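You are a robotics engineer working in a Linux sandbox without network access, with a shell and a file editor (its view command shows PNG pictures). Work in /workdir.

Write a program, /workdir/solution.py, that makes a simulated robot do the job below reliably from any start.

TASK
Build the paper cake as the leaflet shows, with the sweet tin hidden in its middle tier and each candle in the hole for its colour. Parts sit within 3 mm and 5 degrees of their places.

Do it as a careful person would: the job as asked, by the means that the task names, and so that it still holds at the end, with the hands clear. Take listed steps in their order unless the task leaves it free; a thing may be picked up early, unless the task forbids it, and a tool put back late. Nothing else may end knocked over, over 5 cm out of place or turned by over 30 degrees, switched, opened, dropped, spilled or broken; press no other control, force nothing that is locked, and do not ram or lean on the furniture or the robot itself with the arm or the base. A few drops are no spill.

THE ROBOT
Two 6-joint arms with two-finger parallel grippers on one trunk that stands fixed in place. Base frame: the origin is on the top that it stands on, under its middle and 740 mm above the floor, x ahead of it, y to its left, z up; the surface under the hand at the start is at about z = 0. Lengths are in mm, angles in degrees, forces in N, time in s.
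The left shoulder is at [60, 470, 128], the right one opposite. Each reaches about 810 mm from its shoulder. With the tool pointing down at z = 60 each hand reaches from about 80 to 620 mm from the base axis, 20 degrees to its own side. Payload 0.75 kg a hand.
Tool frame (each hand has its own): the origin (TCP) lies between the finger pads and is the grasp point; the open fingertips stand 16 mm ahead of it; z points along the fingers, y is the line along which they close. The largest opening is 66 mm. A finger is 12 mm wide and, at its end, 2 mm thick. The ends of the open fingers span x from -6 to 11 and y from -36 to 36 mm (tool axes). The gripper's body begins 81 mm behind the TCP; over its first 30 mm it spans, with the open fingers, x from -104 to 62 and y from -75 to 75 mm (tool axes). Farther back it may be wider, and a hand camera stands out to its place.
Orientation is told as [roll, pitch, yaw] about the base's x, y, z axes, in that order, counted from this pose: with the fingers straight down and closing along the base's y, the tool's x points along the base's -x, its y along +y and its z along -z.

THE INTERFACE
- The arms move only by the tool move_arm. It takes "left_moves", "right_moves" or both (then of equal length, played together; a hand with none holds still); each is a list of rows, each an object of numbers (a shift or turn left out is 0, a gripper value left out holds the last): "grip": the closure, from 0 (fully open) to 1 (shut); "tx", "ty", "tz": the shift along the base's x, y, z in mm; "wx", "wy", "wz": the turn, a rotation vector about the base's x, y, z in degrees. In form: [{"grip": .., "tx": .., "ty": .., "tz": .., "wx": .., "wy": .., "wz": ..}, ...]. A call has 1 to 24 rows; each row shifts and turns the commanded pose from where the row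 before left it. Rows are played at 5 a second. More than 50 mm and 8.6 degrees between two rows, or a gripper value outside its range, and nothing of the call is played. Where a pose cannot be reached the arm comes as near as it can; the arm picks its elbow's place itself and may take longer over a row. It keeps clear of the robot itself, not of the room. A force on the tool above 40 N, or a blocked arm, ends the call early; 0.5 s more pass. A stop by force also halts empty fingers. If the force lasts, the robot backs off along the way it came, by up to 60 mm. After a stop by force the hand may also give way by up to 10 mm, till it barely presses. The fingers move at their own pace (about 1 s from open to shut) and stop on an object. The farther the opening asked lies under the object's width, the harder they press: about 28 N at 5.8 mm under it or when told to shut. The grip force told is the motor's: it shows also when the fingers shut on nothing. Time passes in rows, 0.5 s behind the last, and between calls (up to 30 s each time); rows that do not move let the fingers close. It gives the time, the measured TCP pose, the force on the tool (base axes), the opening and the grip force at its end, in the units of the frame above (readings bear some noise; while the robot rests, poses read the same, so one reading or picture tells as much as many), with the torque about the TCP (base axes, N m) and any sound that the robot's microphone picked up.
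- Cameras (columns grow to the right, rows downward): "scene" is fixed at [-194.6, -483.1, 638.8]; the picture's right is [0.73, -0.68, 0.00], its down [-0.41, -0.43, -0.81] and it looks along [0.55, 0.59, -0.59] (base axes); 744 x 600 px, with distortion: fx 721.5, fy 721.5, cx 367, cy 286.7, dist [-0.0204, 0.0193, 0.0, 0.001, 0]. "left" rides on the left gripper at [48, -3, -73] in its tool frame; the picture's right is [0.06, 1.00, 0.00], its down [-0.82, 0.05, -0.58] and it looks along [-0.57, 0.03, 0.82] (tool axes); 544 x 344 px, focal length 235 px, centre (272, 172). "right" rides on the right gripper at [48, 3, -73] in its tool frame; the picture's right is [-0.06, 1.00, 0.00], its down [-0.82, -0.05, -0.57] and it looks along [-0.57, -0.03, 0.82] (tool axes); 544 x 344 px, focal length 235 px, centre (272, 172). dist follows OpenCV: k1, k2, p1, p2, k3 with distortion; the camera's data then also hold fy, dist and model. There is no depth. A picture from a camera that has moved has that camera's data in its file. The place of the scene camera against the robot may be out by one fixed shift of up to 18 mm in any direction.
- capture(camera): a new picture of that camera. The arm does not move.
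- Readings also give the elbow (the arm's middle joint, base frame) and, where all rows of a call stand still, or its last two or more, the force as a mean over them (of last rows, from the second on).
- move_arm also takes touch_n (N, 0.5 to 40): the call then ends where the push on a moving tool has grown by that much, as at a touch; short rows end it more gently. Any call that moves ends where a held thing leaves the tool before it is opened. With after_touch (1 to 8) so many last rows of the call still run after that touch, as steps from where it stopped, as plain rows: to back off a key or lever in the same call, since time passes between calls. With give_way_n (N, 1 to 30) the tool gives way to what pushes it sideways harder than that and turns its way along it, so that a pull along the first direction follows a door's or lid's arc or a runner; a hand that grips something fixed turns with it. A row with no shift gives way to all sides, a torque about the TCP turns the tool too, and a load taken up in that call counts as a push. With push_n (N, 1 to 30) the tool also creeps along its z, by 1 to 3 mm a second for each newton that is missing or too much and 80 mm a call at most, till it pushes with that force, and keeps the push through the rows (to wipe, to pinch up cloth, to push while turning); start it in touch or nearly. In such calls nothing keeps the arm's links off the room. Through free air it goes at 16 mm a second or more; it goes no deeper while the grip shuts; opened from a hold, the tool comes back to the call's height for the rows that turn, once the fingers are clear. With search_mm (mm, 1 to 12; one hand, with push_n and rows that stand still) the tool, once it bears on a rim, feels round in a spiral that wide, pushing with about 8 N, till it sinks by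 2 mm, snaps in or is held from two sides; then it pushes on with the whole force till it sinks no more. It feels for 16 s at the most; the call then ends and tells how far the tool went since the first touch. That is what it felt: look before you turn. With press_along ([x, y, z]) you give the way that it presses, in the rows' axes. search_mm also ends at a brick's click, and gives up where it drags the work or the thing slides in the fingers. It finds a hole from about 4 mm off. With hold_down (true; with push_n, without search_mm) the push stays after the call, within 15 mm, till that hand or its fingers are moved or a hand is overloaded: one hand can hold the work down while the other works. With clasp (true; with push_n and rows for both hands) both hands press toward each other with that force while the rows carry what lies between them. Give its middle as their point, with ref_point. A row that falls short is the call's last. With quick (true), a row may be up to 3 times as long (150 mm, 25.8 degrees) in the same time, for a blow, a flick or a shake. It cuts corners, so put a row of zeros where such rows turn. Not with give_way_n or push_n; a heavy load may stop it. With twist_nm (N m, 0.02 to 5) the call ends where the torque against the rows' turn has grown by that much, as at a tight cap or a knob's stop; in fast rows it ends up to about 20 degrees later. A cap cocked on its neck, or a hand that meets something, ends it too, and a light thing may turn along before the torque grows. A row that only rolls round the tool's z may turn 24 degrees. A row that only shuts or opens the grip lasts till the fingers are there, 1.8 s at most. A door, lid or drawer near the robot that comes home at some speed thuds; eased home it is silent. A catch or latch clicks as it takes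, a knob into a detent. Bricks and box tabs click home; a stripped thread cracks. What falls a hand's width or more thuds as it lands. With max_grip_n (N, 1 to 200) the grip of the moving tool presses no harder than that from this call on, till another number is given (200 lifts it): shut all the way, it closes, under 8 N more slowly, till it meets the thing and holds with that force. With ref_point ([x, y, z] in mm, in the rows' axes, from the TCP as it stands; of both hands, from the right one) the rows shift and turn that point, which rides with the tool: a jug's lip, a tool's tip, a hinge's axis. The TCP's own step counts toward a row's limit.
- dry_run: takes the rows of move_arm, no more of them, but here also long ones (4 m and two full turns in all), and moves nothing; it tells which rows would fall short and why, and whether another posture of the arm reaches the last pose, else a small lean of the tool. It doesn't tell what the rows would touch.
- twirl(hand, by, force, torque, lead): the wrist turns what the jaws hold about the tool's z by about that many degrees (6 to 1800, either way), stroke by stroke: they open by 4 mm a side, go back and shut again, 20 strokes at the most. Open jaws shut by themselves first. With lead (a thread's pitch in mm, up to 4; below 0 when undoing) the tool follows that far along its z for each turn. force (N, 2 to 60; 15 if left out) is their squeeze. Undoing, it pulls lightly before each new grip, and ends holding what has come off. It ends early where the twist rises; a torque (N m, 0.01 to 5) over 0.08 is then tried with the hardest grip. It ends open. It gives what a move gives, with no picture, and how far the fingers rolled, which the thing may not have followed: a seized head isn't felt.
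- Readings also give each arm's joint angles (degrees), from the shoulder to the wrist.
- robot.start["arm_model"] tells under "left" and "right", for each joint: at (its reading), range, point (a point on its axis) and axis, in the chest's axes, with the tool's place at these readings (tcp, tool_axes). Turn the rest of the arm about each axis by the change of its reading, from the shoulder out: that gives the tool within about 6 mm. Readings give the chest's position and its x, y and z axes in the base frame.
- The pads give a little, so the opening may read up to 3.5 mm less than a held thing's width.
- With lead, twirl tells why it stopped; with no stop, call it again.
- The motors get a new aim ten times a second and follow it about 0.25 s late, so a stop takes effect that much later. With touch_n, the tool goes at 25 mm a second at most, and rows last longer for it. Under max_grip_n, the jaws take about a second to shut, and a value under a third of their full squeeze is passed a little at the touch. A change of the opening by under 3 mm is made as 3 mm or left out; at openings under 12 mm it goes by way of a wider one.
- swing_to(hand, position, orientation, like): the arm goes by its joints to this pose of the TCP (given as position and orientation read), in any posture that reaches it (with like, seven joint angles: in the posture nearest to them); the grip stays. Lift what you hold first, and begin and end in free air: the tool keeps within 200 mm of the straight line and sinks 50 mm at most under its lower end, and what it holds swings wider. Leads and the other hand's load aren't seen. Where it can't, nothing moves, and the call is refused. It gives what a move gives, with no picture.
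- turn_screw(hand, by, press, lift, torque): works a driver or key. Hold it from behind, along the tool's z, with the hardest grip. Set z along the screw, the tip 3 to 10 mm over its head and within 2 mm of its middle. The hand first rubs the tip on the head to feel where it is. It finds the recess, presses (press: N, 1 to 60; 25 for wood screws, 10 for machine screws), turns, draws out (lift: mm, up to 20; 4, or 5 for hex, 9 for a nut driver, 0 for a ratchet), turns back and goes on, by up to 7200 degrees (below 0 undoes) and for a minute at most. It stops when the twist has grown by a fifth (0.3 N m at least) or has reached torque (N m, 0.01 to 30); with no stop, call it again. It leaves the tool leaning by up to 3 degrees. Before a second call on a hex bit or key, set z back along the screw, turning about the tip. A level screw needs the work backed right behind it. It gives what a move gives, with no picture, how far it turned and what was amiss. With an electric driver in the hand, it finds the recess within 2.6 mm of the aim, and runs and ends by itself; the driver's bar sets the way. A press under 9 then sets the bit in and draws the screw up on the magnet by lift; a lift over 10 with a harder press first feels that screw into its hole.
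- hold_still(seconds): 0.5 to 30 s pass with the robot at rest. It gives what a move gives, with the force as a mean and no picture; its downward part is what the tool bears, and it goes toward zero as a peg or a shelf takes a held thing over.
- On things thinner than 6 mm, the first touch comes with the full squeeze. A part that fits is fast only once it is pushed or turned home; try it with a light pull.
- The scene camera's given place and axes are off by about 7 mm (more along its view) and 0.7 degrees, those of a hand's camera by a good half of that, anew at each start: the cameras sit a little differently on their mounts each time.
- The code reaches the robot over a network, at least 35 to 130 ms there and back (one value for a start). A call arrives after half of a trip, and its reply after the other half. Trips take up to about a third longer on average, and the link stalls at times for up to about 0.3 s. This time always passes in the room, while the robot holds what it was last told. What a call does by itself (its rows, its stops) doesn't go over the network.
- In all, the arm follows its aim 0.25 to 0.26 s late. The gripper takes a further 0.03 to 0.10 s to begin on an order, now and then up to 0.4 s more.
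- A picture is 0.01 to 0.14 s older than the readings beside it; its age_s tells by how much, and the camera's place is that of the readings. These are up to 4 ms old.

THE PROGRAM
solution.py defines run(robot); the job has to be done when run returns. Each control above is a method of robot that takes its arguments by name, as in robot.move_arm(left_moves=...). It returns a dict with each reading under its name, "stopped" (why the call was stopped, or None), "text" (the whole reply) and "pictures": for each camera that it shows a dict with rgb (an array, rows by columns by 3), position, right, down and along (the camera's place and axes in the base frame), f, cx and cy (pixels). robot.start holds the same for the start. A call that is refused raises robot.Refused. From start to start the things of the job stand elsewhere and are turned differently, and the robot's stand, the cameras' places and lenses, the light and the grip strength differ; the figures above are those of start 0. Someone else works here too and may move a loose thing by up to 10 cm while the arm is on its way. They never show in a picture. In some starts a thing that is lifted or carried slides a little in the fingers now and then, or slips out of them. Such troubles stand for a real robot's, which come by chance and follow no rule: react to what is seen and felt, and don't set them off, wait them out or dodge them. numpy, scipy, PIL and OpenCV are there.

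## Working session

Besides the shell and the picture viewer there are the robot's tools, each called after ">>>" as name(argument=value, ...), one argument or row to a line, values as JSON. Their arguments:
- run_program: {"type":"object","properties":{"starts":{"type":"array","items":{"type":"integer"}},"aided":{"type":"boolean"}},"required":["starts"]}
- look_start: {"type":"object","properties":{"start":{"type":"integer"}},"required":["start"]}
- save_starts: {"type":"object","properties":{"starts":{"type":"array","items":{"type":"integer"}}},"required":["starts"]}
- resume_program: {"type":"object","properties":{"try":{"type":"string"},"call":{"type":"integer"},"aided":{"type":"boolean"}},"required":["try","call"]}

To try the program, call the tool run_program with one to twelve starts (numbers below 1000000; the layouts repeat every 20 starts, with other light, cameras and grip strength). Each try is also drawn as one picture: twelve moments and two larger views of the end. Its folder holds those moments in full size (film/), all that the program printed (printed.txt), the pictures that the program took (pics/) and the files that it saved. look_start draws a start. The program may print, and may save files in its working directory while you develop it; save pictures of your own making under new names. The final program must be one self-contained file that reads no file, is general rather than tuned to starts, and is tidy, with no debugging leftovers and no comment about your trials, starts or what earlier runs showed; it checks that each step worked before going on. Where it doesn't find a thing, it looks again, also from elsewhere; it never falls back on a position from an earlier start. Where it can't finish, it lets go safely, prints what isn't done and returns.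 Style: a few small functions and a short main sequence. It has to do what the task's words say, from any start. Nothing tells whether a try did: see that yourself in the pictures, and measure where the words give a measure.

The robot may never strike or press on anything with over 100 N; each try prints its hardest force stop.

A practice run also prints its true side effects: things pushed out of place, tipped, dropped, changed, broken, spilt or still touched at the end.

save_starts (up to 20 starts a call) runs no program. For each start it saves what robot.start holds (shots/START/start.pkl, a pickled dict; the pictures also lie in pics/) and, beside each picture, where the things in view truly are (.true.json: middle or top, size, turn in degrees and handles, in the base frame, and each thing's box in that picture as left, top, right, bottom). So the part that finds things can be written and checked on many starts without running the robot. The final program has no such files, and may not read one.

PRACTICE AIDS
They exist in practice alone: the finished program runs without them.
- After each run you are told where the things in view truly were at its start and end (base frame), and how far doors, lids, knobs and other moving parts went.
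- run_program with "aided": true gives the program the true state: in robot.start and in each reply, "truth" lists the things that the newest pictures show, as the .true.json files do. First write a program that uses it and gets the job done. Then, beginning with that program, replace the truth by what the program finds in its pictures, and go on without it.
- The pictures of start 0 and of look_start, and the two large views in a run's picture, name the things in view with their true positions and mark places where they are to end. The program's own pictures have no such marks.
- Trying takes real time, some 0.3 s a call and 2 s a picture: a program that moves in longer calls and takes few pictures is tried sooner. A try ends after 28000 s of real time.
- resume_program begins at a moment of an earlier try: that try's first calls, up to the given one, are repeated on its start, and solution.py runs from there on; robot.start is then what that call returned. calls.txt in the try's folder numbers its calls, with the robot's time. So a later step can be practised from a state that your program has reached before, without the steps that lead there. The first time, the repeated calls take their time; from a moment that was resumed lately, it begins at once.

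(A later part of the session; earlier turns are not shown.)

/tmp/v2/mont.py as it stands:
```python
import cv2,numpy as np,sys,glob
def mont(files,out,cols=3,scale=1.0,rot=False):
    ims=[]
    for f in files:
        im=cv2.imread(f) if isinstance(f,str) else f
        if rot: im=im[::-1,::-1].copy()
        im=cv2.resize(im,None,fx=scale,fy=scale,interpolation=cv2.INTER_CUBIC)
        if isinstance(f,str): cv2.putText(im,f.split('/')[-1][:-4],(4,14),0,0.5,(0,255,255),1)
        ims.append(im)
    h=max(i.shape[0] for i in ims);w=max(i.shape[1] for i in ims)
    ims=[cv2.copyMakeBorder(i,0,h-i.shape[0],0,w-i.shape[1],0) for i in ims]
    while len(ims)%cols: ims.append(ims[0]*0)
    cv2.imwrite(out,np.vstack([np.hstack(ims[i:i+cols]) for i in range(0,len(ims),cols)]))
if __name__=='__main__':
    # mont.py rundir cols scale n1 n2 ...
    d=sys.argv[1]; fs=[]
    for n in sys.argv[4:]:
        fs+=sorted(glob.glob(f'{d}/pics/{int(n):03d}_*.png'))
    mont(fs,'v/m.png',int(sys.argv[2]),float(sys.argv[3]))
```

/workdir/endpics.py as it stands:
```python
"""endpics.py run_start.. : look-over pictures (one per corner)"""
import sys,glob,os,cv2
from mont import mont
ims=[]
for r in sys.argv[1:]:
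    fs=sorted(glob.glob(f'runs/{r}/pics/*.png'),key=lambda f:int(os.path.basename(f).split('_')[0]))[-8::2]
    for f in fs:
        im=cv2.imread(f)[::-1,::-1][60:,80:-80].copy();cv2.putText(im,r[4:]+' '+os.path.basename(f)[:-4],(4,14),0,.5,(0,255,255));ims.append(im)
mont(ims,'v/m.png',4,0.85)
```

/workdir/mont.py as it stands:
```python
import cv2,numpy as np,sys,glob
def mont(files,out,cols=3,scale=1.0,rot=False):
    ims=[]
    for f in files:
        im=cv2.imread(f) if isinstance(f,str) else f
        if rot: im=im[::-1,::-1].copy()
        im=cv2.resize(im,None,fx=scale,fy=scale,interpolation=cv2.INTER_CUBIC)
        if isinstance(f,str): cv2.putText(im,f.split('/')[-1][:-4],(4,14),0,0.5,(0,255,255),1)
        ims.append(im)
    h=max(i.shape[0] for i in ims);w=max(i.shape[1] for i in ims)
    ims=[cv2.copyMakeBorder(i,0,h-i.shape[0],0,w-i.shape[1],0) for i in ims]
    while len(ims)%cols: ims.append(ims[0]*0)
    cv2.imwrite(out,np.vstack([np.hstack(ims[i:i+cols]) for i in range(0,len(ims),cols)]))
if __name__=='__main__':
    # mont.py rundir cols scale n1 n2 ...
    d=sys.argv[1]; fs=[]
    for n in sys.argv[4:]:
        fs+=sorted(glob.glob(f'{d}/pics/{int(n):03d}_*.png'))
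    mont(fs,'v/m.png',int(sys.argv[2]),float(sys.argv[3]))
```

>>> run_program(
  starts=[34,35,36,37,38,39,40,41],
)

```text
start 34: the program ran to its end; ended at 3026 s after 1350 calls; force stops 0; side effects: none; picture: runs/031_start34/film.png
truly, at the start (base frame, mm): paper cake base middle [357.0, 48.0, 34.0], turned 173.0 degrees; middle tier drum middle [433.0, 253.0, 29.0], turned -90.0 degrees; sweet tin middle [416.0, 355.0, 17.0], turned -123.0 degrees; tier lid middle [299.0, 253.0, 20.0], turned -90.0 degrees; top tier middle [300.0, 370.0, 27.0], turned -90.0 degrees; star topper middle [458.0, -306.0, 45.0], turned -88.0 degrees; red paper candle middle [454.0, -198.0, 46.0], turned -88.0 degrees; orange paper candle middle [371.0, -254.0, 46.0], turned -88.0 degrees; yellow paper candle middle [368.0, -146.0, 46.0], turned -88.0 degrees; green paper candle middle [456.0, -252.0, 46.0], turned -88.0 degrees; blue paper candle middle [373.0, -308.0, 46.0], turned -88.0 degrees; pink paper candle middle [369.0, -200.0, 46.0], turned -88.0 degrees; paper rose middle [265.0, -123.0, 22.0], turned 5.0 degrees; paper rose middle [222.0, -180.0, 12.0], turned 107.0 degrees; paper rose middle [202.0, -86.0, 12.0], turned 93.0 degrees; paper rose middle [288.0, -311.0, 23.0], turned -88.0 degrees
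truly, at the end (base frame, mm): paper cake base middle [358.0, 50.0, 34.0], turned 173.0 degrees; middle tier drum middle [358.0, 50.0, 81.0], turned 154.0 degrees; tier lid middle [357.0, 50.0, 107.0], turned -97.0 degrees; top tier middle [357.0, 51.0, 124.0], turned -2.0 degrees; star topper middle [356.0, 51.0, 163.0], turned 173.0 degrees; red paper candle middle [419.0, 75.0, 83.0], turned -113.0 degrees; orange paper candle middle [421.0, 30.0, 83.0], turned 10.0 degrees; green paper candle middle [350.0, -16.0, 83.0], turned -142.0 degrees; blue paper candle middle [310.0, 5.0, 83.0], turned 68.0 degrees; purple paper candle middle [292.0, 47.0, 83.0], turned 134.0 degrees; pink paper candle middle [306.0, 89.0, 83.0], turned -63.0 degrees; paper rose middle [448.0, 120.0, 17.0], turned -76.0 degrees; paper rose middle [269.0, -20.0, 17.0], turned 129.0 degrees; paper rose middle [288.0, 139.0, 17.0], turned 2.0 degrees; tier tray middle [365.0, 305.0, 8.0], turned -90.0 degrees; candle tray middle [369.0, -229.0, 11.0], turned -89.0 degrees

start 35: the program ran to its end; ended at 3310 s after 1440 calls; force stops 0; side effects: none; picture: runs/031_start35/film.png
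truly, at the start (base frame, mm): paper cake base middle [395.0, 52.0, 34.0], turned -91.0 degrees; middle tier drum middle [444.0, 270.0, 29.0], turned 100.0 degrees; sweet tin middle [420.0, 393.0, 17.0], turned 51.0 degrees; tier lid middle [299.0, 253.0, 20.0], turned -90.0 degrees; top tier middle [300.0, 370.0, 27.0], turned -90.0 degrees; star topper middle [450.0, -315.0, 45.0], turned -93.0 degrees; red paper candle middle [456.0, -207.0, 46.0], turned -93.0 degrees; orange paper candle middle [368.0, -256.0, 46.0], turned -93.0 degrees; yellow paper candle middle [375.0, -148.0, 46.0], turned -93.0 degrees; green paper candle middle [453.0, -261.0, 46.0], turned -93.0 degrees; blue paper candle middle [365.0, -310.0, 46.0], turned -93.0 degrees; purple paper candle middle [460.0, -153.0, 46.0], turned -93.0 degrees; pink paper candle middle [372.0, -202.0, 46.0], turned -93.0 degrees; paper rose middle [192.0, -114.0, 12.0], turned -157.0 degrees; paper rose middle [256.0, -75.0, 13.0], turned -1.0 degrees; paper rose middle [184.0, -176.0, 12.0], turned -20.0 degrees
truly, at the end (base frame, mm): paper cake base middle [398.0, 53.0, 34.0], turned -91.0 degrees; middle tier drum middle [397.0, 52.0, 81.0], turned 102.0 degrees; tier lid middle [397.0, 53.0, 107.0], turned -31.0 degrees; top tier middle [397.0, 53.0, 124.0], turned -143.0 degrees; star topper middle [398.0, 53.0, 163.0], turned -89.0 degrees; red paper candle middle [365.0, 110.0, 83.0], turned 0.0 degrees; orange paper candle middle [409.0, 117.0, 83.0], turned 23.0 degrees; yellow paper candle middle [448.0, 94.0, 83.0], turned -180.0 degrees; green paper candle middle [463.0, 52.0, 83.0], turned -100.0 degrees; blue paper candle middle [448.0, 10.0, 83.0], turned -101.0 degrees; purple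 paper candle middle [408.0, -13.0, 83.0], turned 71.0 degrees; pink paper candle middle [364.0, -4.0, 83.0], turned 169.0 degrees; paper rose middle [316.0, -27.0, 17.0], turned -166.0 degrees; paper rose middle [318.0, 133.0, 17.0], turned -107.0 degrees; tier tray middle [365.0, 305.0, 8.0], turned -90.0 degrees; candle tray middle [368.0, -231.0, 11.0], turned -94.0 degrees
the lid is not where it was
the rose has turned in the hand

start 36: the program ran to its end; ended at 2963 s after 1234 calls; force stops 0; side effects: none; picture: runs/031_start36/film.png
truly, at the start (base frame, mm): paper cake base middle [342.0, 10.0, 34.0], turned -98.0 degrees; middle tier drum middle [382.0, 210.0, 29.0], turned -93.0 degrees; sweet tin middle [349.0, 339.0, 17.0], turned -28.0 degrees; tier lid middle [248.0, 218.0, 20.0], turned -93.0 degrees; top tier middle [256.0, 335.0, 27.0], turned -93.0 degrees; star topper middle [409.0, -364.0, 45.0], turned -93.0 degrees; red paper candle middle [415.0, -256.0, 46.0], turned -93.0 degrees; orange paper candle middle [327.0, -305.0, 46.0], turned -93.0 degrees; yellow paper candle middle [333.0, -197.0, 46.0], turned -93.0 degrees; green paper candle middle [412.0, -310.0, 46.0], turned -93.0 degrees; blue paper candle middle [324.0, -359.0, 46.0], turned -93.0 degrees; purple paper candle middle [418.0, -202.0, 46.0], turned -93.0 degrees; pink paper candle middle [330.0, -251.0, 46.0], turned -93.0 degrees; paper rose middle [148.0, -141.0, 12.0], turned 39.0 degrees; paper rose middle [131.0, -195.0, 12.0], turned 163.0 degrees; paper rose middle [152.0, -247.0, 12.0], turned 132.0 degrees
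truly, at the end (base frame, mm): paper cake base middle [343.0, 11.0, 34.0], turned -98.0 degrees; middle tier drum middle [342.0, 11.0, 81.0], turned -4.0 degrees; tier lid middle [342.0, 12.0, 107.0], turned -69.0 degrees; top tier middle [341.0, 11.0, 124.0], turned -131.0 degrees; star topper middle [341.0, 11.0, 163.0], turned 82.0 degrees; red paper candle middle [317.0, 72.0, 83.0], turned -131.0 degrees; orange paper candle middle [362.0, 74.0, 83.0], turned -91.0 degrees; yellow paper candle middle [398.0, 46.0, 83.0], turned -177.0 degrees; green paper candle middle [408.0, 2.0, 83.0], turned -53.0 degrees; purple paper candle middle [345.0, -54.0, 83.0], turned 40.0 degrees; pink paper candle middle [302.0, -40.0, 83.0], turned 18.0 degrees; paper rose middle [253.0, -57.0, 17.0], turned -100.0 degrees; paper rose middle [432.0, 80.0, 17.0], turned 32.0 degrees; paper rose middle [274.0, 101.0, 17.0], turned 21.0 degrees; candle tray middle [326.0, -278.0, 11.0], turned -93.0 degrees; tier tray middle [317.0, 266.0, 8.0], turned -93.0 degrees

start 37: the program ran to its end; ended at 2978 s after 1286 calls; force stops 0; side effects: none; picture: runs/031_start37/film.png
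truly, at the start (base frame, mm): paper cake base middle [368.0, -13.0, 34.0], turned -89.0 degrees; middle tier drum middle [427.0, 196.0, 29.0], turned -95.0 degrees; sweet tin middle [426.0, 337.0, 17.0], turned -51.0 degrees; tier lid middle [293.0, 207.0, 20.0], turned -95.0 degrees; top tier middle [323.0, 301.0, 27.0], turned 101.0 degrees; star topper middle [450.0, -346.0, 45.0], turned -90.0 degrees; red paper candle middle [450.0, -238.0, 46.0], turned -90.0 degrees; orange paper candle middle [365.0, -292.0, 46.0], turned -90.0 degrees; yellow paper candle middle [365.0, -184.0, 46.0], turned -90.0 degrees; green paper candle middle [450.0, -292.0, 46.0], turned -90.0 degrees; blue paper candle middle [365.0, -346.0, 46.0], turned -90.0 degrees; purple paper candle middle [450.0, -184.0, 46.0], turned -90.0 degrees; pink paper candle middle [365.0, -238.0, 46.0], turned -90.0 degrees; paper rose middle [196.0, -199.0, 12.0], turned 62.0 degrees; paper rose middle [202.0, -122.0, 12.0], turned -87.0 degrees; paper rose middle [253.0, -251.0, 20.0], turned -111.0 degrees
truly, at the end (base frame, mm): paper cake base middle [368.0, -15.0, 34.0], turned -89.0 degrees; middle tier drum middle [368.0, -15.0, 81.0], turned -55.0 degrees; tier lid middle [368.0, -15.0, 107.0], turned -159.0 degrees; top tier middle [368.0, -16.0, 124.0], turned 143.0 degrees; star topper middle [368.0, -15.0, 163.0], turned 90.0 degrees; red paper candle middle [335.0, 41.0, 83.0], turned 126.0 degrees; orange paper candle middle [379.0, 50.0, 83.0], turned -65.0 degrees; yellow paper candle middle [418.0, 27.0, 83.0], turned -156.0 degrees; green paper candle middle [434.0, -14.0, 83.0], turned -59.0 degrees; blue paper candle middle [420.0, -57.0, 83.0], turned 110.0 degrees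; purple paper candle middle [381.0, -80.0, 83.0], turned 2.0 degrees; pink paper candle middle [336.0, -73.0, 83.0], turned 132.0 degrees; paper rose middle [289.0, -96.0, 17.0], turned 79.0 degrees; paper rose middle [447.0, 65.0, 17.0], turned 164.0 degrees; paper rose middle [287.0, 64.0, 17.0], turned 102.0 degrees; paper rose middle [449.0, -94.0, 17.0], turned -37.0 degrees

start 38: the program ran to its end; ended at 2853 s after 1230 calls; force stops 0; side effects: none; picture: runs/031_start38/film.png
truly, at the start (base frame, mm): paper cake base middle [339.0, 29.0, 34.0], turned -179.0 degrees; middle tier drum middle [433.0, 253.0, 29.0], turned -90.0 degrees; sweet tin middle [395.0, 347.0, 17.0], turned -83.0 degrees; tier lid middle [299.0, 253.0, 20.0], turned -90.0 degrees; star topper middle [455.0, -302.0, 45.0], turned -87.0 degrees; red paper candle middle [449.0, -194.0, 46.0], turned -87.0 degrees; orange paper candle middle [367.0, -253.0, 46.0], turned -87.0 degrees; yellow paper candle middle [361.0, -145.0, 46.0], turned -87.0 degrees; green paper candle middle [452.0, -248.0, 46.0], turned -87.0 degrees; blue paper candle middle [370.0, -307.0, 46.0], turned -87.0 degrees; purple paper candle middle [446.0, -140.0, 46.0], turned -87.0 degrees; pink paper candle middle [364.0, -199.0, 46.0], turned -87.0 degrees; paper rose middle [181.0, -198.0, 12.0], turned -13.0 degrees; paper rose middle [249.0, -170.0, 20.0], turned -175.0 degrees; paper rose middle [282.0, -257.0, 23.0], turned -87.0 degrees; paper rose middle [290.0, -338.0, 22.0], turned 130.0 degrees
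truly, at the end (base frame, mm): paper cake base middle [340.0, 31.0, 34.0], turned -179.0 degrees; middle tier drum middle [340.0, 31.0, 81.0], turned 8.0 degrees; tier lid middle [340.0, 31.0, 107.0], turned -141.0 degrees; top tier middle [340.0, 32.0, 124.0], turned 66.0 degrees; star topper middle [340.0, 32.0, 163.0], turned -179.0 degrees; red paper candle middle [397.0, 65.0, 83.0], turned 149.0 degrees; orange paper candle middle [405.0, 21.0, 83.0], turned 46.0 degrees; yellow paper candle middle [384.0, -19.0, 83.0], turned 72.0 degrees; green paper candle middle [342.0, -35.0, 83.0], turned 21.0 degrees; blue paper candle middle [299.0, -21.0, 83.0], turned -82.0 degrees; purple paper candle middle [276.0, 18.0, 83.0], turned -43.0 degrees; pink paper candle middle [282.0, 62.0, 83.0], turned -73.0 degrees; paper rose middle [258.0, 109.0, 17.0], turned 7.0 degrees; paper rose middle [422.0, -47.0, 17.0], turned 131.0 degrees; paper rose middle [418.0, 113.0, 17.0], turned 93.0 degrees; paper rose middle [262.0, -51.0, 17.0], turned -136.0 degrees

start 39: the program ran to its end; ended at 3010 s after 1287 calls; force stops 0; side effects: none; picture: runs/031_start39/film.png
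truly, at the start (base frame, mm): paper cake base middle [309.0, -59.0, 34.0], turned 168.0 degrees; middle tier drum middle [423.0, 153.0, 29.0], turned -96.0 degrees; sweet tin middle [426.0, 246.0, 17.0], turned -167.0 degrees; tier lid middle [290.0, 168.0, 20.0], turned -96.0 degrees; top tier middle [304.0, 284.0, 27.0], turned -96.0 degrees; star topper middle [450.0, -396.0, 45.0], turned -90.0 degrees; red paper candle middle [450.0, -288.0, 46.0], turned -90.0 degrees; orange paper candle middle [365.0, -342.0, 46.0], turned -90.0 degrees; yellow paper candle middle [365.0, -234.0, 46.0], turned -90.0 degrees; green paper candle middle [450.0, -342.0, 46.0], turned -90.0 degrees; blue paper candle middle [365.0, -396.0, 46.0], turned -90.0 degrees; purple paper candle middle [450.0, -234.0, 46.0], turned -90.0 degrees; pink paper candle middle [365.0, -288.0, 46.0], turned -90.0 degrees; paper rose middle [211.0, -274.0, 12.0], turned 30.0 degrees; paper rose middle [280.0, -288.0, 23.0], turned -90.0 degrees; paper rose middle [339.0, -222.0, 20.0], turned -48.0 degrees
truly, at the end (base frame, mm): paper cake base middle [309.0, -53.0, 34.0], turned 168.0 degrees; middle tier drum middle [309.0, -54.0, 81.0], turned 45.0 degrees; tier lid middle [309.0, -53.0, 107.0], turned 150.0 degrees; top tier middle [309.0, -53.0, 124.0], turned -77.0 degrees; star topper middle [309.0, -53.0, 163.0], turned 168.0 degrees; red paper candle middle [372.0, -33.0, 83.0], turned -95.0 degrees; orange paper candle middle [370.0, -79.0, 83.0], turned -107.0 degrees; green paper candle middle [296.0, -118.0, 83.0], turned -172.0 degrees; blue paper candle middle [257.0, -94.0, 83.0], turned 21.0 degrees; purple paper candle middle [243.0, -51.0, 83.0], turned 61.0 degrees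; pink paper candle middle [261.0, -9.0, 83.0], turned 179.0 degrees; paper rose middle [215.0, -115.0, 17.0], turned -93.0 degrees; paper rose middle [248.0, 41.0, 17.0], turned 107.0 degrees; paper rose middle [405.0, 8.0, 17.0], turned -5.0 degrees; candle tray middle [364.0, -315.0, 11.0], turned -90.0 degrees; tier tray middle [362.0, 213.0, 8.0], turned -96.0 degrees

start 40: the program ran to its end; ended at 3239 s after 1377 calls; force stops 0; side effects: none; picture: runs/031_start40/film.png
truly, at the start (base frame, mm): paper cake base middle [400.0, 44.0, 34.0], turned -95.0 degrees; middle tier drum middle [430.0, 247.0, 29.0], turned -95.0 degrees; sweet tin middle [418.0, 389.0, 17.0], turned 56.0 degrees; tier lid middle [296.0, 258.0, 20.0], turned -95.0 degrees; top tier middle [307.0, 374.0, 27.0], turned -95.0 degrees; star topper middle [445.0, -308.0, 45.0], turned -91.0 degrees; red paper candle middle [447.0, -200.0, 46.0], turned -91.0 degrees; orange paper candle middle [361.0, -252.0, 46.0], turned -91.0 degrees; yellow paper candle middle [363.0, -144.0, 46.0], turned -91.0 degrees; green paper candle middle [446.0, -254.0, 46.0], turned -91.0 degrees; blue paper candle middle [360.0, -306.0, 46.0], turned -91.0 degrees; purple paper candle middle [448.0, -146.0, 46.0], turned -91.0 degrees; pink paper candle middle [362.0, -198.0, 46.0], turned -91.0 degrees; paper rose middle [189.0, -86.0, 12.0], turned -24.0 degrees; paper rose middle [251.0, -151.0, 21.0], turned -65.0 degrees; paper rose middle [332.0, -314.0, 20.0], turned -19.0 degrees
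truly, at the end (base frame, mm): paper cake base middle [397.0, 43.0, 34.0], turned -96.0 degrees; middle tier drum middle [396.0, 43.0, 81.0], turned 155.0 degrees; tier lid middle [396.0, 44.0, 107.0], turned -32.0 degrees; top tier middle [396.0, 44.0, 124.0], turned -16.0 degrees; star topper middle [397.0, 44.0, 163.0], turned -96.0 degrees; red paper candle middle [370.0, 103.0, 83.0], turned 153.0 degrees; orange paper candle middle [415.0, 106.0, 83.0], turned -109.0 degrees; yellow paper candle middle [451.0, 79.0, 83.0], turned -151.0 degrees; green paper candle middle [462.0, 36.0, 83.0], turned 49.0 degrees; blue paper candle middle [443.0, -4.0, 83.0], turned 22.0 degrees; purple paper candle middle [402.0, -23.0, 83.0], turned 32.0 degrees; pink paper candle middle [358.0, -10.0, 83.0], turned -140.0 degrees; paper rose middle [309.0, -28.0, 17.0], turned 155.0 degrees; paper rose middle [485.0, 114.0, 17.0], turned -28.0 degrees; paper rose middle [326.0, 131.0, 17.0], turned 22.0 degrees; paper rose middle [467.0, -45.0, 17.0], turned -52.0 degrees

start 41: the program ran to its end; ended at 3047 s after 1260 calls; force stops 0; side effects: none; picture: runs/031_start41/film.png
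truly, at the start (base frame, mm): paper cake base middle [356.0, 44.0, 34.0], turned -112.0 degrees; middle tier drum middle [433.0, 253.0, 29.0], turned -90.0 degrees; sweet tin middle [466.0, 389.0, 17.0], turned 158.0 degrees; tier lid middle [299.0, 253.0, 20.0], turned -90.0 degrees; top tier middle [300.0, 370.0, 27.0], turned -90.0 degrees; star topper middle [452.0, -307.0, 45.0], turned -92.0 degrees; red paper candle middle [455.0, -199.0, 46.0], turned -92.0 degrees; orange paper candle middle [369.0, -250.0, 46.0], turned -92.0 degrees; yellow paper candle middle [372.0, -142.0, 46.0], turned -92.0 degrees; green paper candle middle [454.0, -253.0, 46.0], turned -92.0 degrees; blue paper candle middle [367.0, -304.0, 46.0], turned -92.0 degrees; pink paper candle middle [370.0, -196.0, 46.0], turned -92.0 degrees; paper rose middle [195.0, -80.0, 12.0], turned -84.0 degrees; paper rose middle [286.0, -193.0, 23.0], turned -92.0 degrees; paper rose middle [211.0, -170.0, 12.0], turned -177.0 degrees; paper rose middle [286.0, -367.0, 13.0], turned -170.0 degrees
truly, at the end (base frame, mm): paper cake base middle [357.0, 43.0, 34.0], turned -113.0 degrees; middle tier drum middle [357.0, 43.0, 81.0], turned 119.0 degrees; tier lid middle [357.0, 43.0, 107.0], turned 47.0 degrees; top tier middle [357.0, 42.0, 124.0], turned 132.0 degrees; star topper middle [358.0, 42.0, 163.0], turned 68.0 degrees; red paper candle middle [349.0, 108.0, 83.0], turned -111.0 degrees; orange paper candle middle [393.0, 98.0, 83.0], turned -103.0 degrees; yellow paper candle middle [420.0, 62.0, 83.0], turned -180.0 degrees; green paper candle middle [418.0, 17.0, 83.0], turned -91.0 degrees; purple paper candle middle [343.0, -21.0, 83.0], turned 26.0 degrees; pink paper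 candle middle [305.0, 4.0, 83.0], turned -77.0 degrees; paper rose middle [462.0, 86.0, 17.0], turned -110.0 degrees; paper rose middle [253.0, 1.0, 17.0], turned -157.0 degrees; paper rose middle [315.0, 148.0, 17.0], turned 78.0 degrees; tier tray middle [365.0, 305.0, 8.0], turned -90.0 degrees; candle tray middle [370.0, -222.0, 11.0], turned -92.0 degrees
```

```bash
cd /workdir; python endpics.py 031_start34 031_start35 031_start36 031_start39 031_start41
```

```text
(no output)
```

View /workdir/v/m.png

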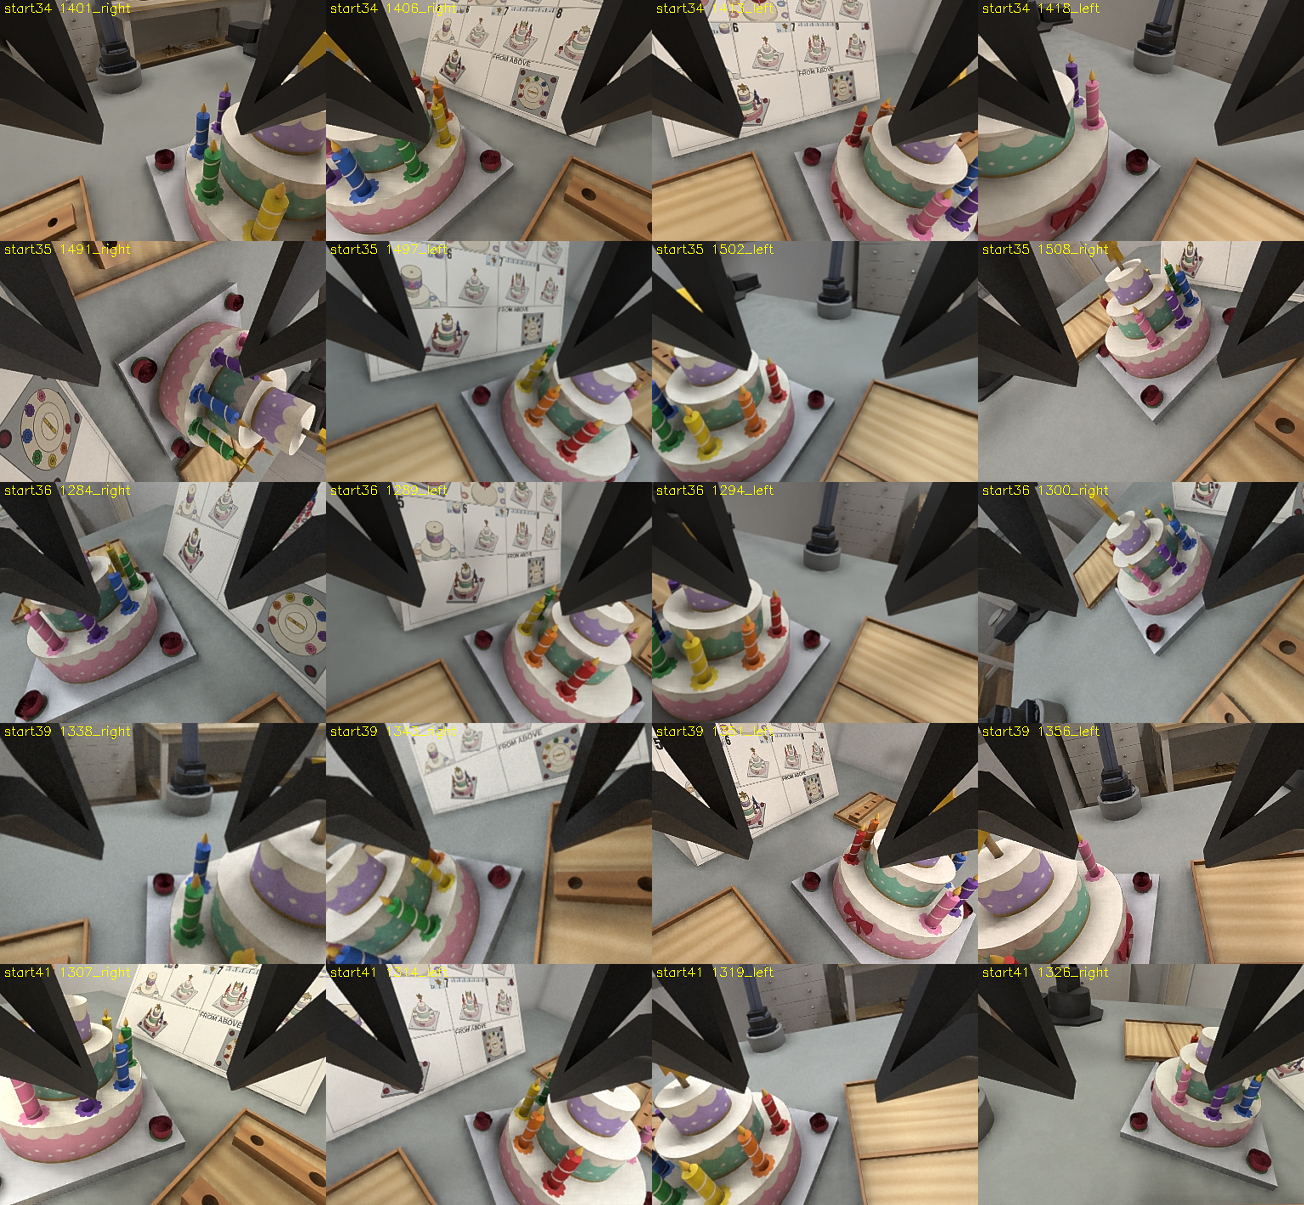

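>>> run_program(
  starts=[42,43,44,45,46,47],
)

```text
start 42: the program ran to its end; ended at 3127 s after 1311 calls; force stops 0; side effects: none; picture: runs/032_start42/film.png
truly, at the start (base frame, mm): paper cake base middle [388.0, 43.0, 34.0], turned -106.0 degrees; middle tier drum middle [427.0, 267.0, 29.0], turned 98.0 degrees; sweet tin middle [422.0, 376.0, 17.0], turned 83.0 degrees; tier lid middle [286.0, 270.0, 20.0], turned -88.0 degrees; top tier middle [301.0, 398.0, 27.0], turned -50.0 degrees; star topper middle [461.0, -307.0, 45.0], turned -87.0 degrees; red paper candle middle [455.0, -199.0, 46.0], turned -87.0 degrees; orange paper candle middle [373.0, -258.0, 46.0], turned -87.0 degrees; yellow paper candle middle [367.0, -150.0, 46.0], turned -87.0 degrees; green paper candle middle [458.0, -253.0, 46.0], turned -87.0 degrees; blue paper candle middle [376.0, -312.0, 46.0], turned -87.0 degrees; purple paper candle middle [452.0, -145.0, 46.0], turned -87.0 degrees; pink paper candle middle [370.0, -204.0, 46.0], turned -87.0 degrees; paper rose middle [249.0, -110.0, 11.0], turned 81.0 degrees; paper rose middle [206.0, -98.0, 12.0], turned -178.0 degrees; paper rose middle [265.0, -325.0, 21.0], turned -144.0 degrees
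truly, at the end (base frame, mm): paper cake base middle [383.0, 38.0, 34.0], turned -107.0 degrees; middle tier drum middle [383.0, 38.0, 81.0], turned 107.0 degrees; tier lid middle [383.0, 39.0, 107.0], turned -145.0 degrees; top tier middle [383.0, 39.0, 124.0], turned 34.0 degrees; star topper middle [383.0, 39.0, 163.0], turned -108.0 degrees; red paper candle middle [369.0, 102.0, 83.0], turned -52.0 degrees; orange paper candle middle [414.0, 97.0, 83.0], turned -43.0 degrees; yellow paper candle middle [444.0, 64.0, 83.0], turned -163.0 degrees; green paper candle middle [447.0, 19.0, 83.0], turned -91.0 degrees; blue paper candle middle [419.0, -17.0, 83.0], turned -111.0 degrees; purple paper candle middle [375.0, -27.0, 83.0], turned 36.0 degrees; pink paper candle middle [335.0, -6.0, 83.0], turned 119.0 degrees; paper rose middle [484.0, 91.0, 17.0], turned -124.0 degrees; paper rose middle [436.0, -61.0, 17.0], turned 133.0 degrees; paper rose middle [331.0, 139.0, 17.0], turned 26.0 degrees; paper rose middle [283.0, -15.0, 17.0], turned 60.0 degrees

start 43: the program ran to its end; ended at 2824 s after 1183 calls; force stops 0; side effects: none; picture: runs/032_start43/film.png
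truly, at the start (base frame, mm): paper cake base middle [347.0, 33.0, 34.0], turned -84.0 degrees; middle tier drum middle [430.0, 264.0, 29.0], turned -93.0 degrees; sweet tin middle [431.0, 374.0, 17.0], turned -169.0 degrees; tier lid middle [297.0, 271.0, 20.0], turned -93.0 degrees; top tier middle [304.0, 388.0, 27.0], turned -93.0 degrees; star topper middle [454.0, -316.0, 45.0], turned -97.0 degrees; red paper candle middle [467.0, -209.0, 46.0], turned -97.0 degrees; orange paper candle middle [376.0, -253.0, 46.0], turned -97.0 degrees; yellow paper candle middle [389.0, -145.0, 46.0], turned -97.0 degrees; green paper candle middle [460.0, -263.0, 46.0], turned -97.0 degrees; blue paper candle middle [370.0, -306.0, 46.0], turned -97.0 degrees; purple paper candle middle [473.0, -155.0, 46.0], turned -97.0 degrees; pink paper candle middle [382.0, -199.0, 46.0], turned -97.0 degrees; paper rose middle [279.0, -118.0, 20.0], turned -25.0 degrees; paper rose middle [199.0, -91.0, 12.0], turned 170.0 degrees; paper rose middle [269.0, -345.0, 12.0], turned -171.0 degrees
truly, at the end (base frame, mm): paper cake base middle [347.0, 34.0, 34.0], turned -84.0 degrees; middle tier drum middle [347.0, 34.0, 81.0], turned -50.0 degrees; tier lid middle [347.0, 34.0, 107.0], turned -74.0 degrees; top tier middle [347.0, 35.0, 124.0], turned -56.0 degrees; star topper middle [347.0, 35.0, 163.0], turned -85.0 degrees; red paper candle middle [308.0, 86.0, 83.0], turned -45.0 degrees; orange paper candle middle [352.0, 99.0, 83.0], turned 92.0 degrees; green paper candle middle [413.0, 41.0, 83.0], turned -65.0 degrees; blue paper candle middle [402.0, -3.0, 83.0], turned -53.0 degrees; purple paper candle middle [366.0, -30.0, 83.0], turned 76.0 degrees; pink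 paper candle middle [321.0, -27.0, 83.0], turned 96.0 degrees; paper rose middle [259.0, 104.0, 17.0], turned 61.0 degrees; paper rose middle [436.0, -38.0, 17.0], turned -132.0 degrees; paper rose middle [276.0, -55.0, 17.0], turned 146.0 degrees; paper rose middle [418.0, 122.0, 17.0], turned 22.0 degrees; tier tray middle [365.0, 319.0, 8.0], turned -93.0 degrees

start 44: the program ran to its end; ended at 3182 s after 1359 calls; force stops 0; side effects: none; picture: runs/032_start44/film.png
truly, at the start (base frame, mm): paper cake base middle [304.0, 50.0, 34.0], turned 175.0 degrees; middle tier drum middle [433.0, 252.0, 29.0], turned -87.0 degrees; sweet tin middle [411.0, 374.0, 17.0], turned -141.0 degrees; tier lid middle [299.0, 245.0, 20.0], turned -87.0 degrees; top tier middle [330.0, 364.0, 27.0], turned 133.0 degrees; star topper middle [450.0, -296.0, 45.0], turned -90.0 degrees; red paper candle middle [450.0, -188.0, 46.0], turned -90.0 degrees; orange paper candle middle [365.0, -242.0, 46.0], turned -90.0 degrees; yellow paper candle middle [365.0, -134.0, 46.0], turned -90.0 degrees; green paper candle middle [450.0, -242.0, 46.0], turned -90.0 degrees; blue paper candle middle [365.0, -296.0, 46.0], turned -90.0 degrees; purple paper candle middle [450.0, -134.0, 46.0], turned -90.0 degrees; pink paper candle middle [365.0, -188.0, 46.0], turned -90.0 degrees; paper rose middle [299.0, -350.0, 13.0], turned -176.0 degrees; paper rose middle [191.0, -193.0, 12.0], turned -178.0 degrees; paper rose middle [193.0, -132.0, 12.0], turned -101.0 degrees
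truly, at the end (base frame, mm): paper cake base middle [305.0, 50.0, 34.0], turned 174.0 degrees; middle tier drum middle [305.0, 50.0, 81.0], turned -139.0 degrees; tier lid middle [305.0, 51.0, 107.0], turned 51.0 degrees; top tier middle [304.0, 51.0, 124.0], turned 143.0 degrees; star topper middle [304.0, 51.0, 163.0], turned -5.0 degrees; red paper candle middle [365.0, 77.0, 83.0], turned -157.0 degrees; orange paper candle middle [369.0, 32.0, 83.0], turned 51.0 degrees; yellow paper candle middle [342.0, -5.0, 83.0], turned 41.0 degrees; green paper candle middle [299.0, -15.0, 83.0], turned 33.0 degrees; blue paper candle middle [258.0, 4.0, 83.0], turned -33.0 degrees; purple paper candle middle [239.0, 45.0, 83.0], turned -80.0 degrees; pink paper candle middle [252.0, 88.0, 83.0], turned 135.0 degrees; paper rose middle [392.0, 122.0, 17.0], turned 65.0 degrees; paper rose middle [376.0, -38.0, 17.0], turned 24.0 degrees; paper rose middle [217.0, -22.0, 17.0], turned 163.0 degrees; paper rose middle [234.0, 137.0, 17.0], turned 9.0 degrees
no free way for the right arm

start 45: the program ran to its end; ended at 2783 s after 1191 calls; force stops 0; side effects: none; picture: runs/032_start45/film.png
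truly, at the start (base frame, mm): paper cake base middle [324.0, -21.0, 34.0], turned -87.0 degrees; middle tier drum middle [373.0, 202.0, 29.0], turned -103.0 degrees; sweet tin middle [387.0, 294.0, 17.0], turned -125.0 degrees; tier lid middle [242.0, 232.0, 20.0], turned -103.0 degrees; top tier middle [270.0, 346.0, 27.0], turned -103.0 degrees; star topper middle [423.0, -346.0, 45.0], turned -85.0 degrees; red paper candle middle [413.0, -239.0, 46.0], turned -85.0 degrees; orange paper candle middle [333.0, -300.0, 46.0], turned -85.0 degrees; yellow paper candle middle [323.0, -193.0, 46.0], turned -85.0 degrees; green paper candle middle [418.0, -292.0, 46.0], turned -85.0 degrees; blue paper candle middle [338.0, -354.0, 46.0], turned -85.0 degrees; purple paper candle middle [408.0, -185.0, 46.0], turned -85.0 degrees; pink paper candle middle [328.0, -246.0, 46.0], turned -85.0 degrees; paper rose middle [136.0, -169.0, 12.0], turned 25.0 degrees; paper rose middle [216.0, -261.0, 20.0], turned 128.0 degrees; paper rose middle [248.0, -308.0, 23.0], turned -85.0 degrees
truly, at the end (base frame, mm): paper cake base middle [323.0, -20.0, 34.0], turned -87.0 degrees; middle tier drum middle [323.0, -19.0, 81.0], turned 51.0 degrees; tier lid middle [323.0, -20.0, 107.0], turned 49.0 degrees; top tier middle [322.0, -20.0, 124.0], turned -34.0 degrees; star topper middle [323.0, -20.0, 163.0], turned -87.0 degrees; red paper candle middle [287.0, 36.0, 83.0], turned 88.0 degrees; orange paper candle middle [331.0, 46.0, 83.0], turned 66.0 degrees; yellow paper candle middle [371.0, 26.0, 83.0], turned -156.0 degrees; green paper candle middle [389.0, -15.0, 83.0], turned 165.0 degrees; blue paper candle middle [376.0, -59.0, 83.0], turned -68.0 degrees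; purple paper candle middle [338.0, -83.0, 83.0], turned 137.0 degrees; pink paper candle middle [293.0, -78.0, 83.0], turned 100.0 degrees; paper rose middle [248.0, -104.0, 17.0], turned -161.0 degrees; paper rose middle [398.0, 65.0, 17.0], turned 45.0 degrees; paper rose middle [239.0, 55.0, 17.0], turned -109.0 degrees; candle tray middle [330.0, -274.0, 11.0], turned -85.0 degrees

start 46: the program ran to its end; ended at 3035 s after 1311 calls; force stops 0; side effects: none; picture: runs/032_start46/film.png
truly, at the start (base frame, mm): paper cake base middle [407.0, 45.0, 34.0], turned -98.0 degrees; middle tier drum middle [433.0, 253.0, 29.0], turned -90.0 degrees; sweet tin middle [398.0, 389.0, 17.0], turned 135.0 degrees; tier lid middle [299.0, 253.0, 20.0], turned -90.0 degrees; top tier middle [300.0, 370.0, 27.0], turned -90.0 degrees; star topper middle [442.0, -311.0, 45.0], turned -94.0 degrees; red paper candle middle [449.0, -203.0, 46.0], turned -94.0 degrees; orange paper candle middle [361.0, -252.0, 46.0], turned -94.0 degrees; yellow paper candle middle [368.0, -144.0, 46.0], turned -94.0 degrees; green paper candle middle [446.0, -257.0, 46.0], turned -94.0 degrees; blue paper candle middle [357.0, -306.0, 46.0], turned -94.0 degrees; purple paper candle middle [452.0, -149.0, 46.0], turned -94.0 degrees; pink paper candle middle [364.0, -198.0, 46.0], turned -94.0 degrees; paper rose middle [247.0, -82.0, 13.0], turned -180.0 degrees; paper rose middle [253.0, -175.0, 19.0], turned -24.0 degrees; paper rose middle [191.0, -184.0, 12.0], turned -88.0 degrees
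truly, at the end (base frame, mm): paper cake base middle [408.0, 47.0, 34.0], turned -99.0 degrees; middle tier drum middle [408.0, 47.0, 81.0], turned 124.0 degrees; tier lid middle [407.0, 47.0, 107.0], turned -164.0 degrees; top tier middle [408.0, 47.0, 124.0], turned -157.0 degrees; star topper middle [408.0, 47.0, 163.0], turned -98.0 degrees; red paper candle middle [384.0, 109.0, 83.0], turned -24.0 degrees; orange paper candle middle [429.0, 109.0, 83.0], turned 73.0 degrees; green paper candle middle [473.0, 37.0, 83.0], turned -85.0 degrees; blue paper candle middle [452.0, -2.0, 83.0], turned -69.0 degrees; purple paper candle middle [409.0, -19.0, 83.0], turned 51.0 degrees; pink paper candle middle [366.0, -4.0, 83.0], turned -33.0 degrees; paper rose middle [341.0, 138.0, 17.0], turned -21.0 degrees; paper rose middle [316.0, -19.0, 17.0], turned -74.0 degrees; paper rose middle [474.0, -44.0, 17.0], turned -98.0 degrees; tier tray middle [365.0, 305.0, 8.0], turned -90.0 degrees; candle tray middle [360.0, -227.0, 11.0], turned -94.0 degrees
the left arm stopped: stopped in row 12 (left hand): the held thing left the tool; the commanded pose is now the measured one
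the sweet tin is not where it was
the hand has no room to set the rose down
no way to bring the rose to its place
no way to bring the rose to its place

start 47: the program ran to its end; ended at 3119 s after 1346 calls; force stops 0; side effects: none; picture: runs/032_start47/film.png
truly, at the start (base frame, mm): paper cake base middle [381.0, 33.0, 34.0], turned 82.0 degrees; middle tier drum middle [433.0, 239.0, 29.0], turned -84.0 degrees; sweet tin middle [439.0, 370.0, 17.0], turned 16.0 degrees; tier lid middle [288.0, 248.0, 20.0], turned -96.0 degrees; top tier middle [301.0, 365.0, 27.0], turned -96.0 degrees; star topper middle [439.0, -316.0, 45.0], turned -95.0 degrees; red paper candle middle [449.0, -208.0, 46.0], turned -95.0 degrees; orange paper candle middle [359.0, -254.0, 46.0], turned -95.0 degrees; yellow paper candle middle [369.0, -146.0, 46.0], turned -95.0 degrees; green paper candle middle [444.0, -262.0, 46.0], turned -95.0 degrees; blue paper candle middle [354.0, -308.0, 46.0], turned -95.0 degrees; purple paper candle middle [454.0, -154.0, 46.0], turned -95.0 degrees; pink paper candle middle [364.0, -200.0, 46.0], turned -95.0 degrees; paper rose middle [181.0, -122.0, 12.0], turned -99.0 degrees; paper rose middle [228.0, -132.0, 11.0], turned -100.0 degrees; paper rose middle [336.0, -204.0, 20.0], turned -108.0 degrees
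truly, at the end (base frame, mm): paper cake base middle [381.0, 33.0, 34.0], turned 82.0 degrees; middle tier drum middle [380.0, 33.0, 81.0], turned -88.0 degrees; tier lid middle [380.0, 33.0, 107.0], turned 163.0 degrees; top tier middle [381.0, 33.0, 124.0], turned 121.0 degrees; star topper middle [381.0, 33.0, 163.0], turned -98.0 degrees; red paper candle middle [405.0, -28.0, 83.0], turned 36.0 degrees; orange paper candle middle [360.0, -29.0, 83.0], turned 6.0 degrees; yellow paper candle middle [324.0, -2.0, 83.0], turned -27.0 degrees; green paper candle middle [315.0, 43.0, 83.0], turned -112.0 degrees; blue paper candle middle [336.0, 82.0, 83.0], turned 76.0 degrees; purple paper candle middle [379.0, 99.0, 83.0], turned -155.0 degrees; pink paper candle middle [422.0, 85.0, 83.0], turned -178.0 degrees; paper rose middle [449.0, -58.0, 17.0], turned -97.0 degrees; paper rose middle [290.0, -35.0, 17.0], turned 122.0 degrees; paper rose middle [313.0, 124.0, 17.0], turned -37.0 degrees; paper rose middle [471.0, 101.0, 17.0], turned 66.0 degrees
the hand has no room to set the rose down
```

```bash
cd /workdir; python endpics.py 032_start43 032_start45 032_start46
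```

```text
(no output)
```

View /workdir/v/m.png

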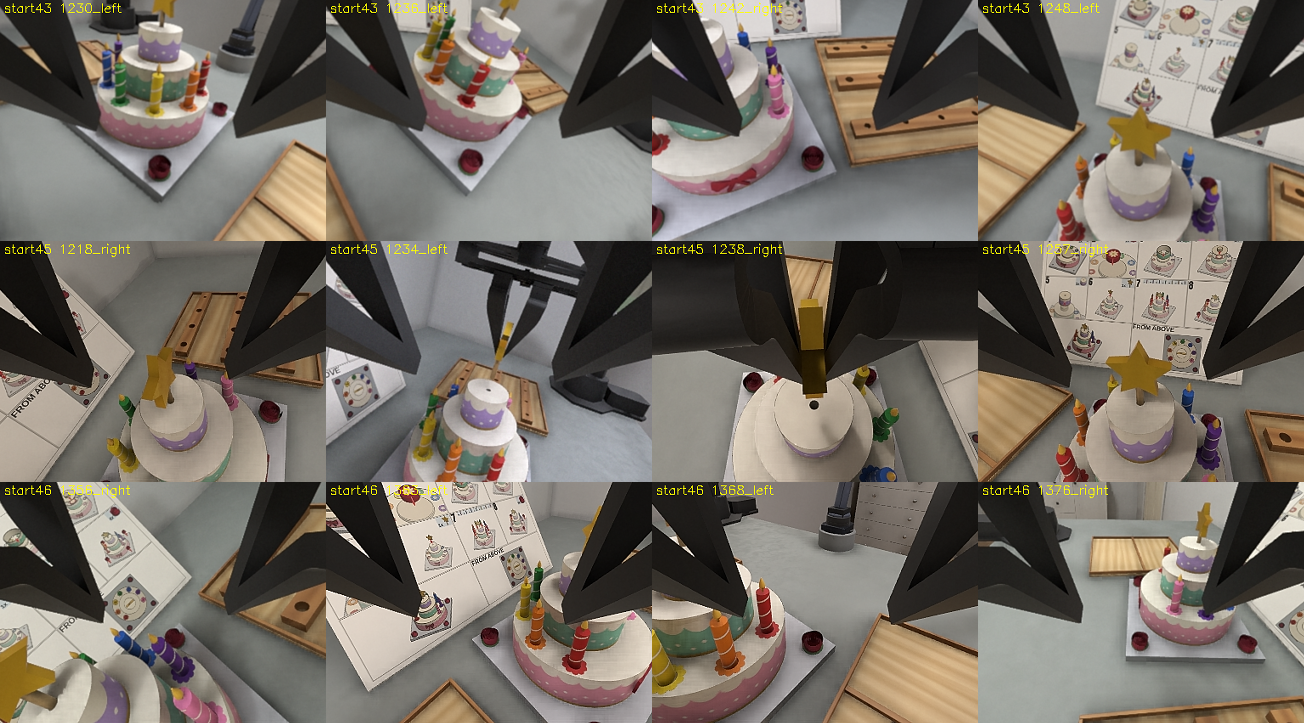

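```bash
cd /workdir && python - <<'E'
import glob,os
for r in sorted(glob.glob('runs/03[012]_start*')):
    fs=sorted(glob.glob(r+'/pics/*.png'),key=lambda f:int(os.path.basename(f).split('_')[0]))
    print(r[-2:],''.join(os.path.basename(f).split('_')[1][0] for f in fs[-26:]),end=' | ')
fs=sorted(glob.glob('runs/032_start45/pics/*.png'),key=lambda f:int(os.path.basename(f).split('_')[0]))
print();print(' '.join(os.path.basename(f)[:-4].replace('_left','l').replace('_right','r') for f in fs[95:]))
E
```

```text
28 rrllrrrrrrrrllrrrrllllrrrr | 29 rrllrrrrrrrrllrrrrllllrrrr | 30 rrllrrrrrrrrllrrrrrrllllrr | 31 rrllrrrrrrrrllrrrrrrllllrr | 32 rrllrrrrrrrrllrrrrrrrrllll | 33 rrllrrrrrrrrllrrrrrrllllrr | 34 lrllrrrrrrrrllrrrrrrrrllll | 35 rrllrrrrrrrrllrrrrrrllllrr | 36 rrllrrrrrrrrllrrrrrrllllrr | 37 rrllrrrrrrrrllrrrrrrllllrr | 38 lrrrrrrrrllrrrrrrrrlllllll | 39 rrllrrrrrrrrllrrrrrrrrllll | 40 rrrrrrllrllrllrrrrrrllllrr | 41 rrllrrrrrrrrllrrrrrrllllrr | 42 lrrrrrrrrllrllrrrrrrllllrr | 43 lrrrrrrrrllrrrrrrllllrrlll | 44 rrllrrrrrrrrllrrrrrrrrllll | 45 rrllrrrrrrllllrrrrrrllrrrr | 46 rrllrrrrrrrrllrrrrrrllllrr | 47 rrllrrrrrrrrllrrrrllrrrrll | 
455r 471l 474l 475r 497r 500r 504r 507r 510r 514r 517r 531l 533l 534r 547l 551l 553l 556l 571r 573r 574l 595l 598l 601l 605r 609r 612r 617l 620l 622l 626l 641r 644r 645l 664l 667l 670l 675r 678r 681r 685r 698l 700l 701r 723r 726r 728r 730r 733r 736r 741r 755l 758l 759r 777r 780r 782r 784r 788r 791r 795r 810l 813l 814r 830r 833r 836r 838r 841r 844r 848r 863l 866l 867r 889r 892r 896r 898r 901r 904r 907r 921l 924l 925r 936l 938l 941l 944l 958r 961r 962l 980l 983l 985l 990r 993r 995r 998r 1012l 1015l 1016r 1027l 1030l 1032l 1035l 1049r 1052r 1053l 1070l 1073l 1076l 1081r 1084r 1086r 1089r 1102l 1105l 1106r 1122r 1125r 1129r 1131r 1135r 1138r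 1143r 1157l 1159l 1160r 1180r 1183r 1186r 1188r 1191r 1196l 1199l 1201l 1204l 1207r 1210r 1212r 1215r 1218r 1222r 1234l 1237l 1238r 1254r 1257r 1260r
```

```bash
cd /workdir && python - <<'E'
import cv2,glob
from mont import mont
ims=[]
for n in (497,500,504,1191,1196,1199,1204,1207,1210,1212,1215,1218):
    f=glob.glob(f'runs/032_start45/pics/{n}_*.png')[0];im=cv2.imread(f)[::-1,::-1].copy();cv2.putText(im,str(n),(4,20),0,.7,(0,255,255),2);ims.append(im)
mont(ims,'v/m.png',4,0.62)
E
```

```text
(no output)
```

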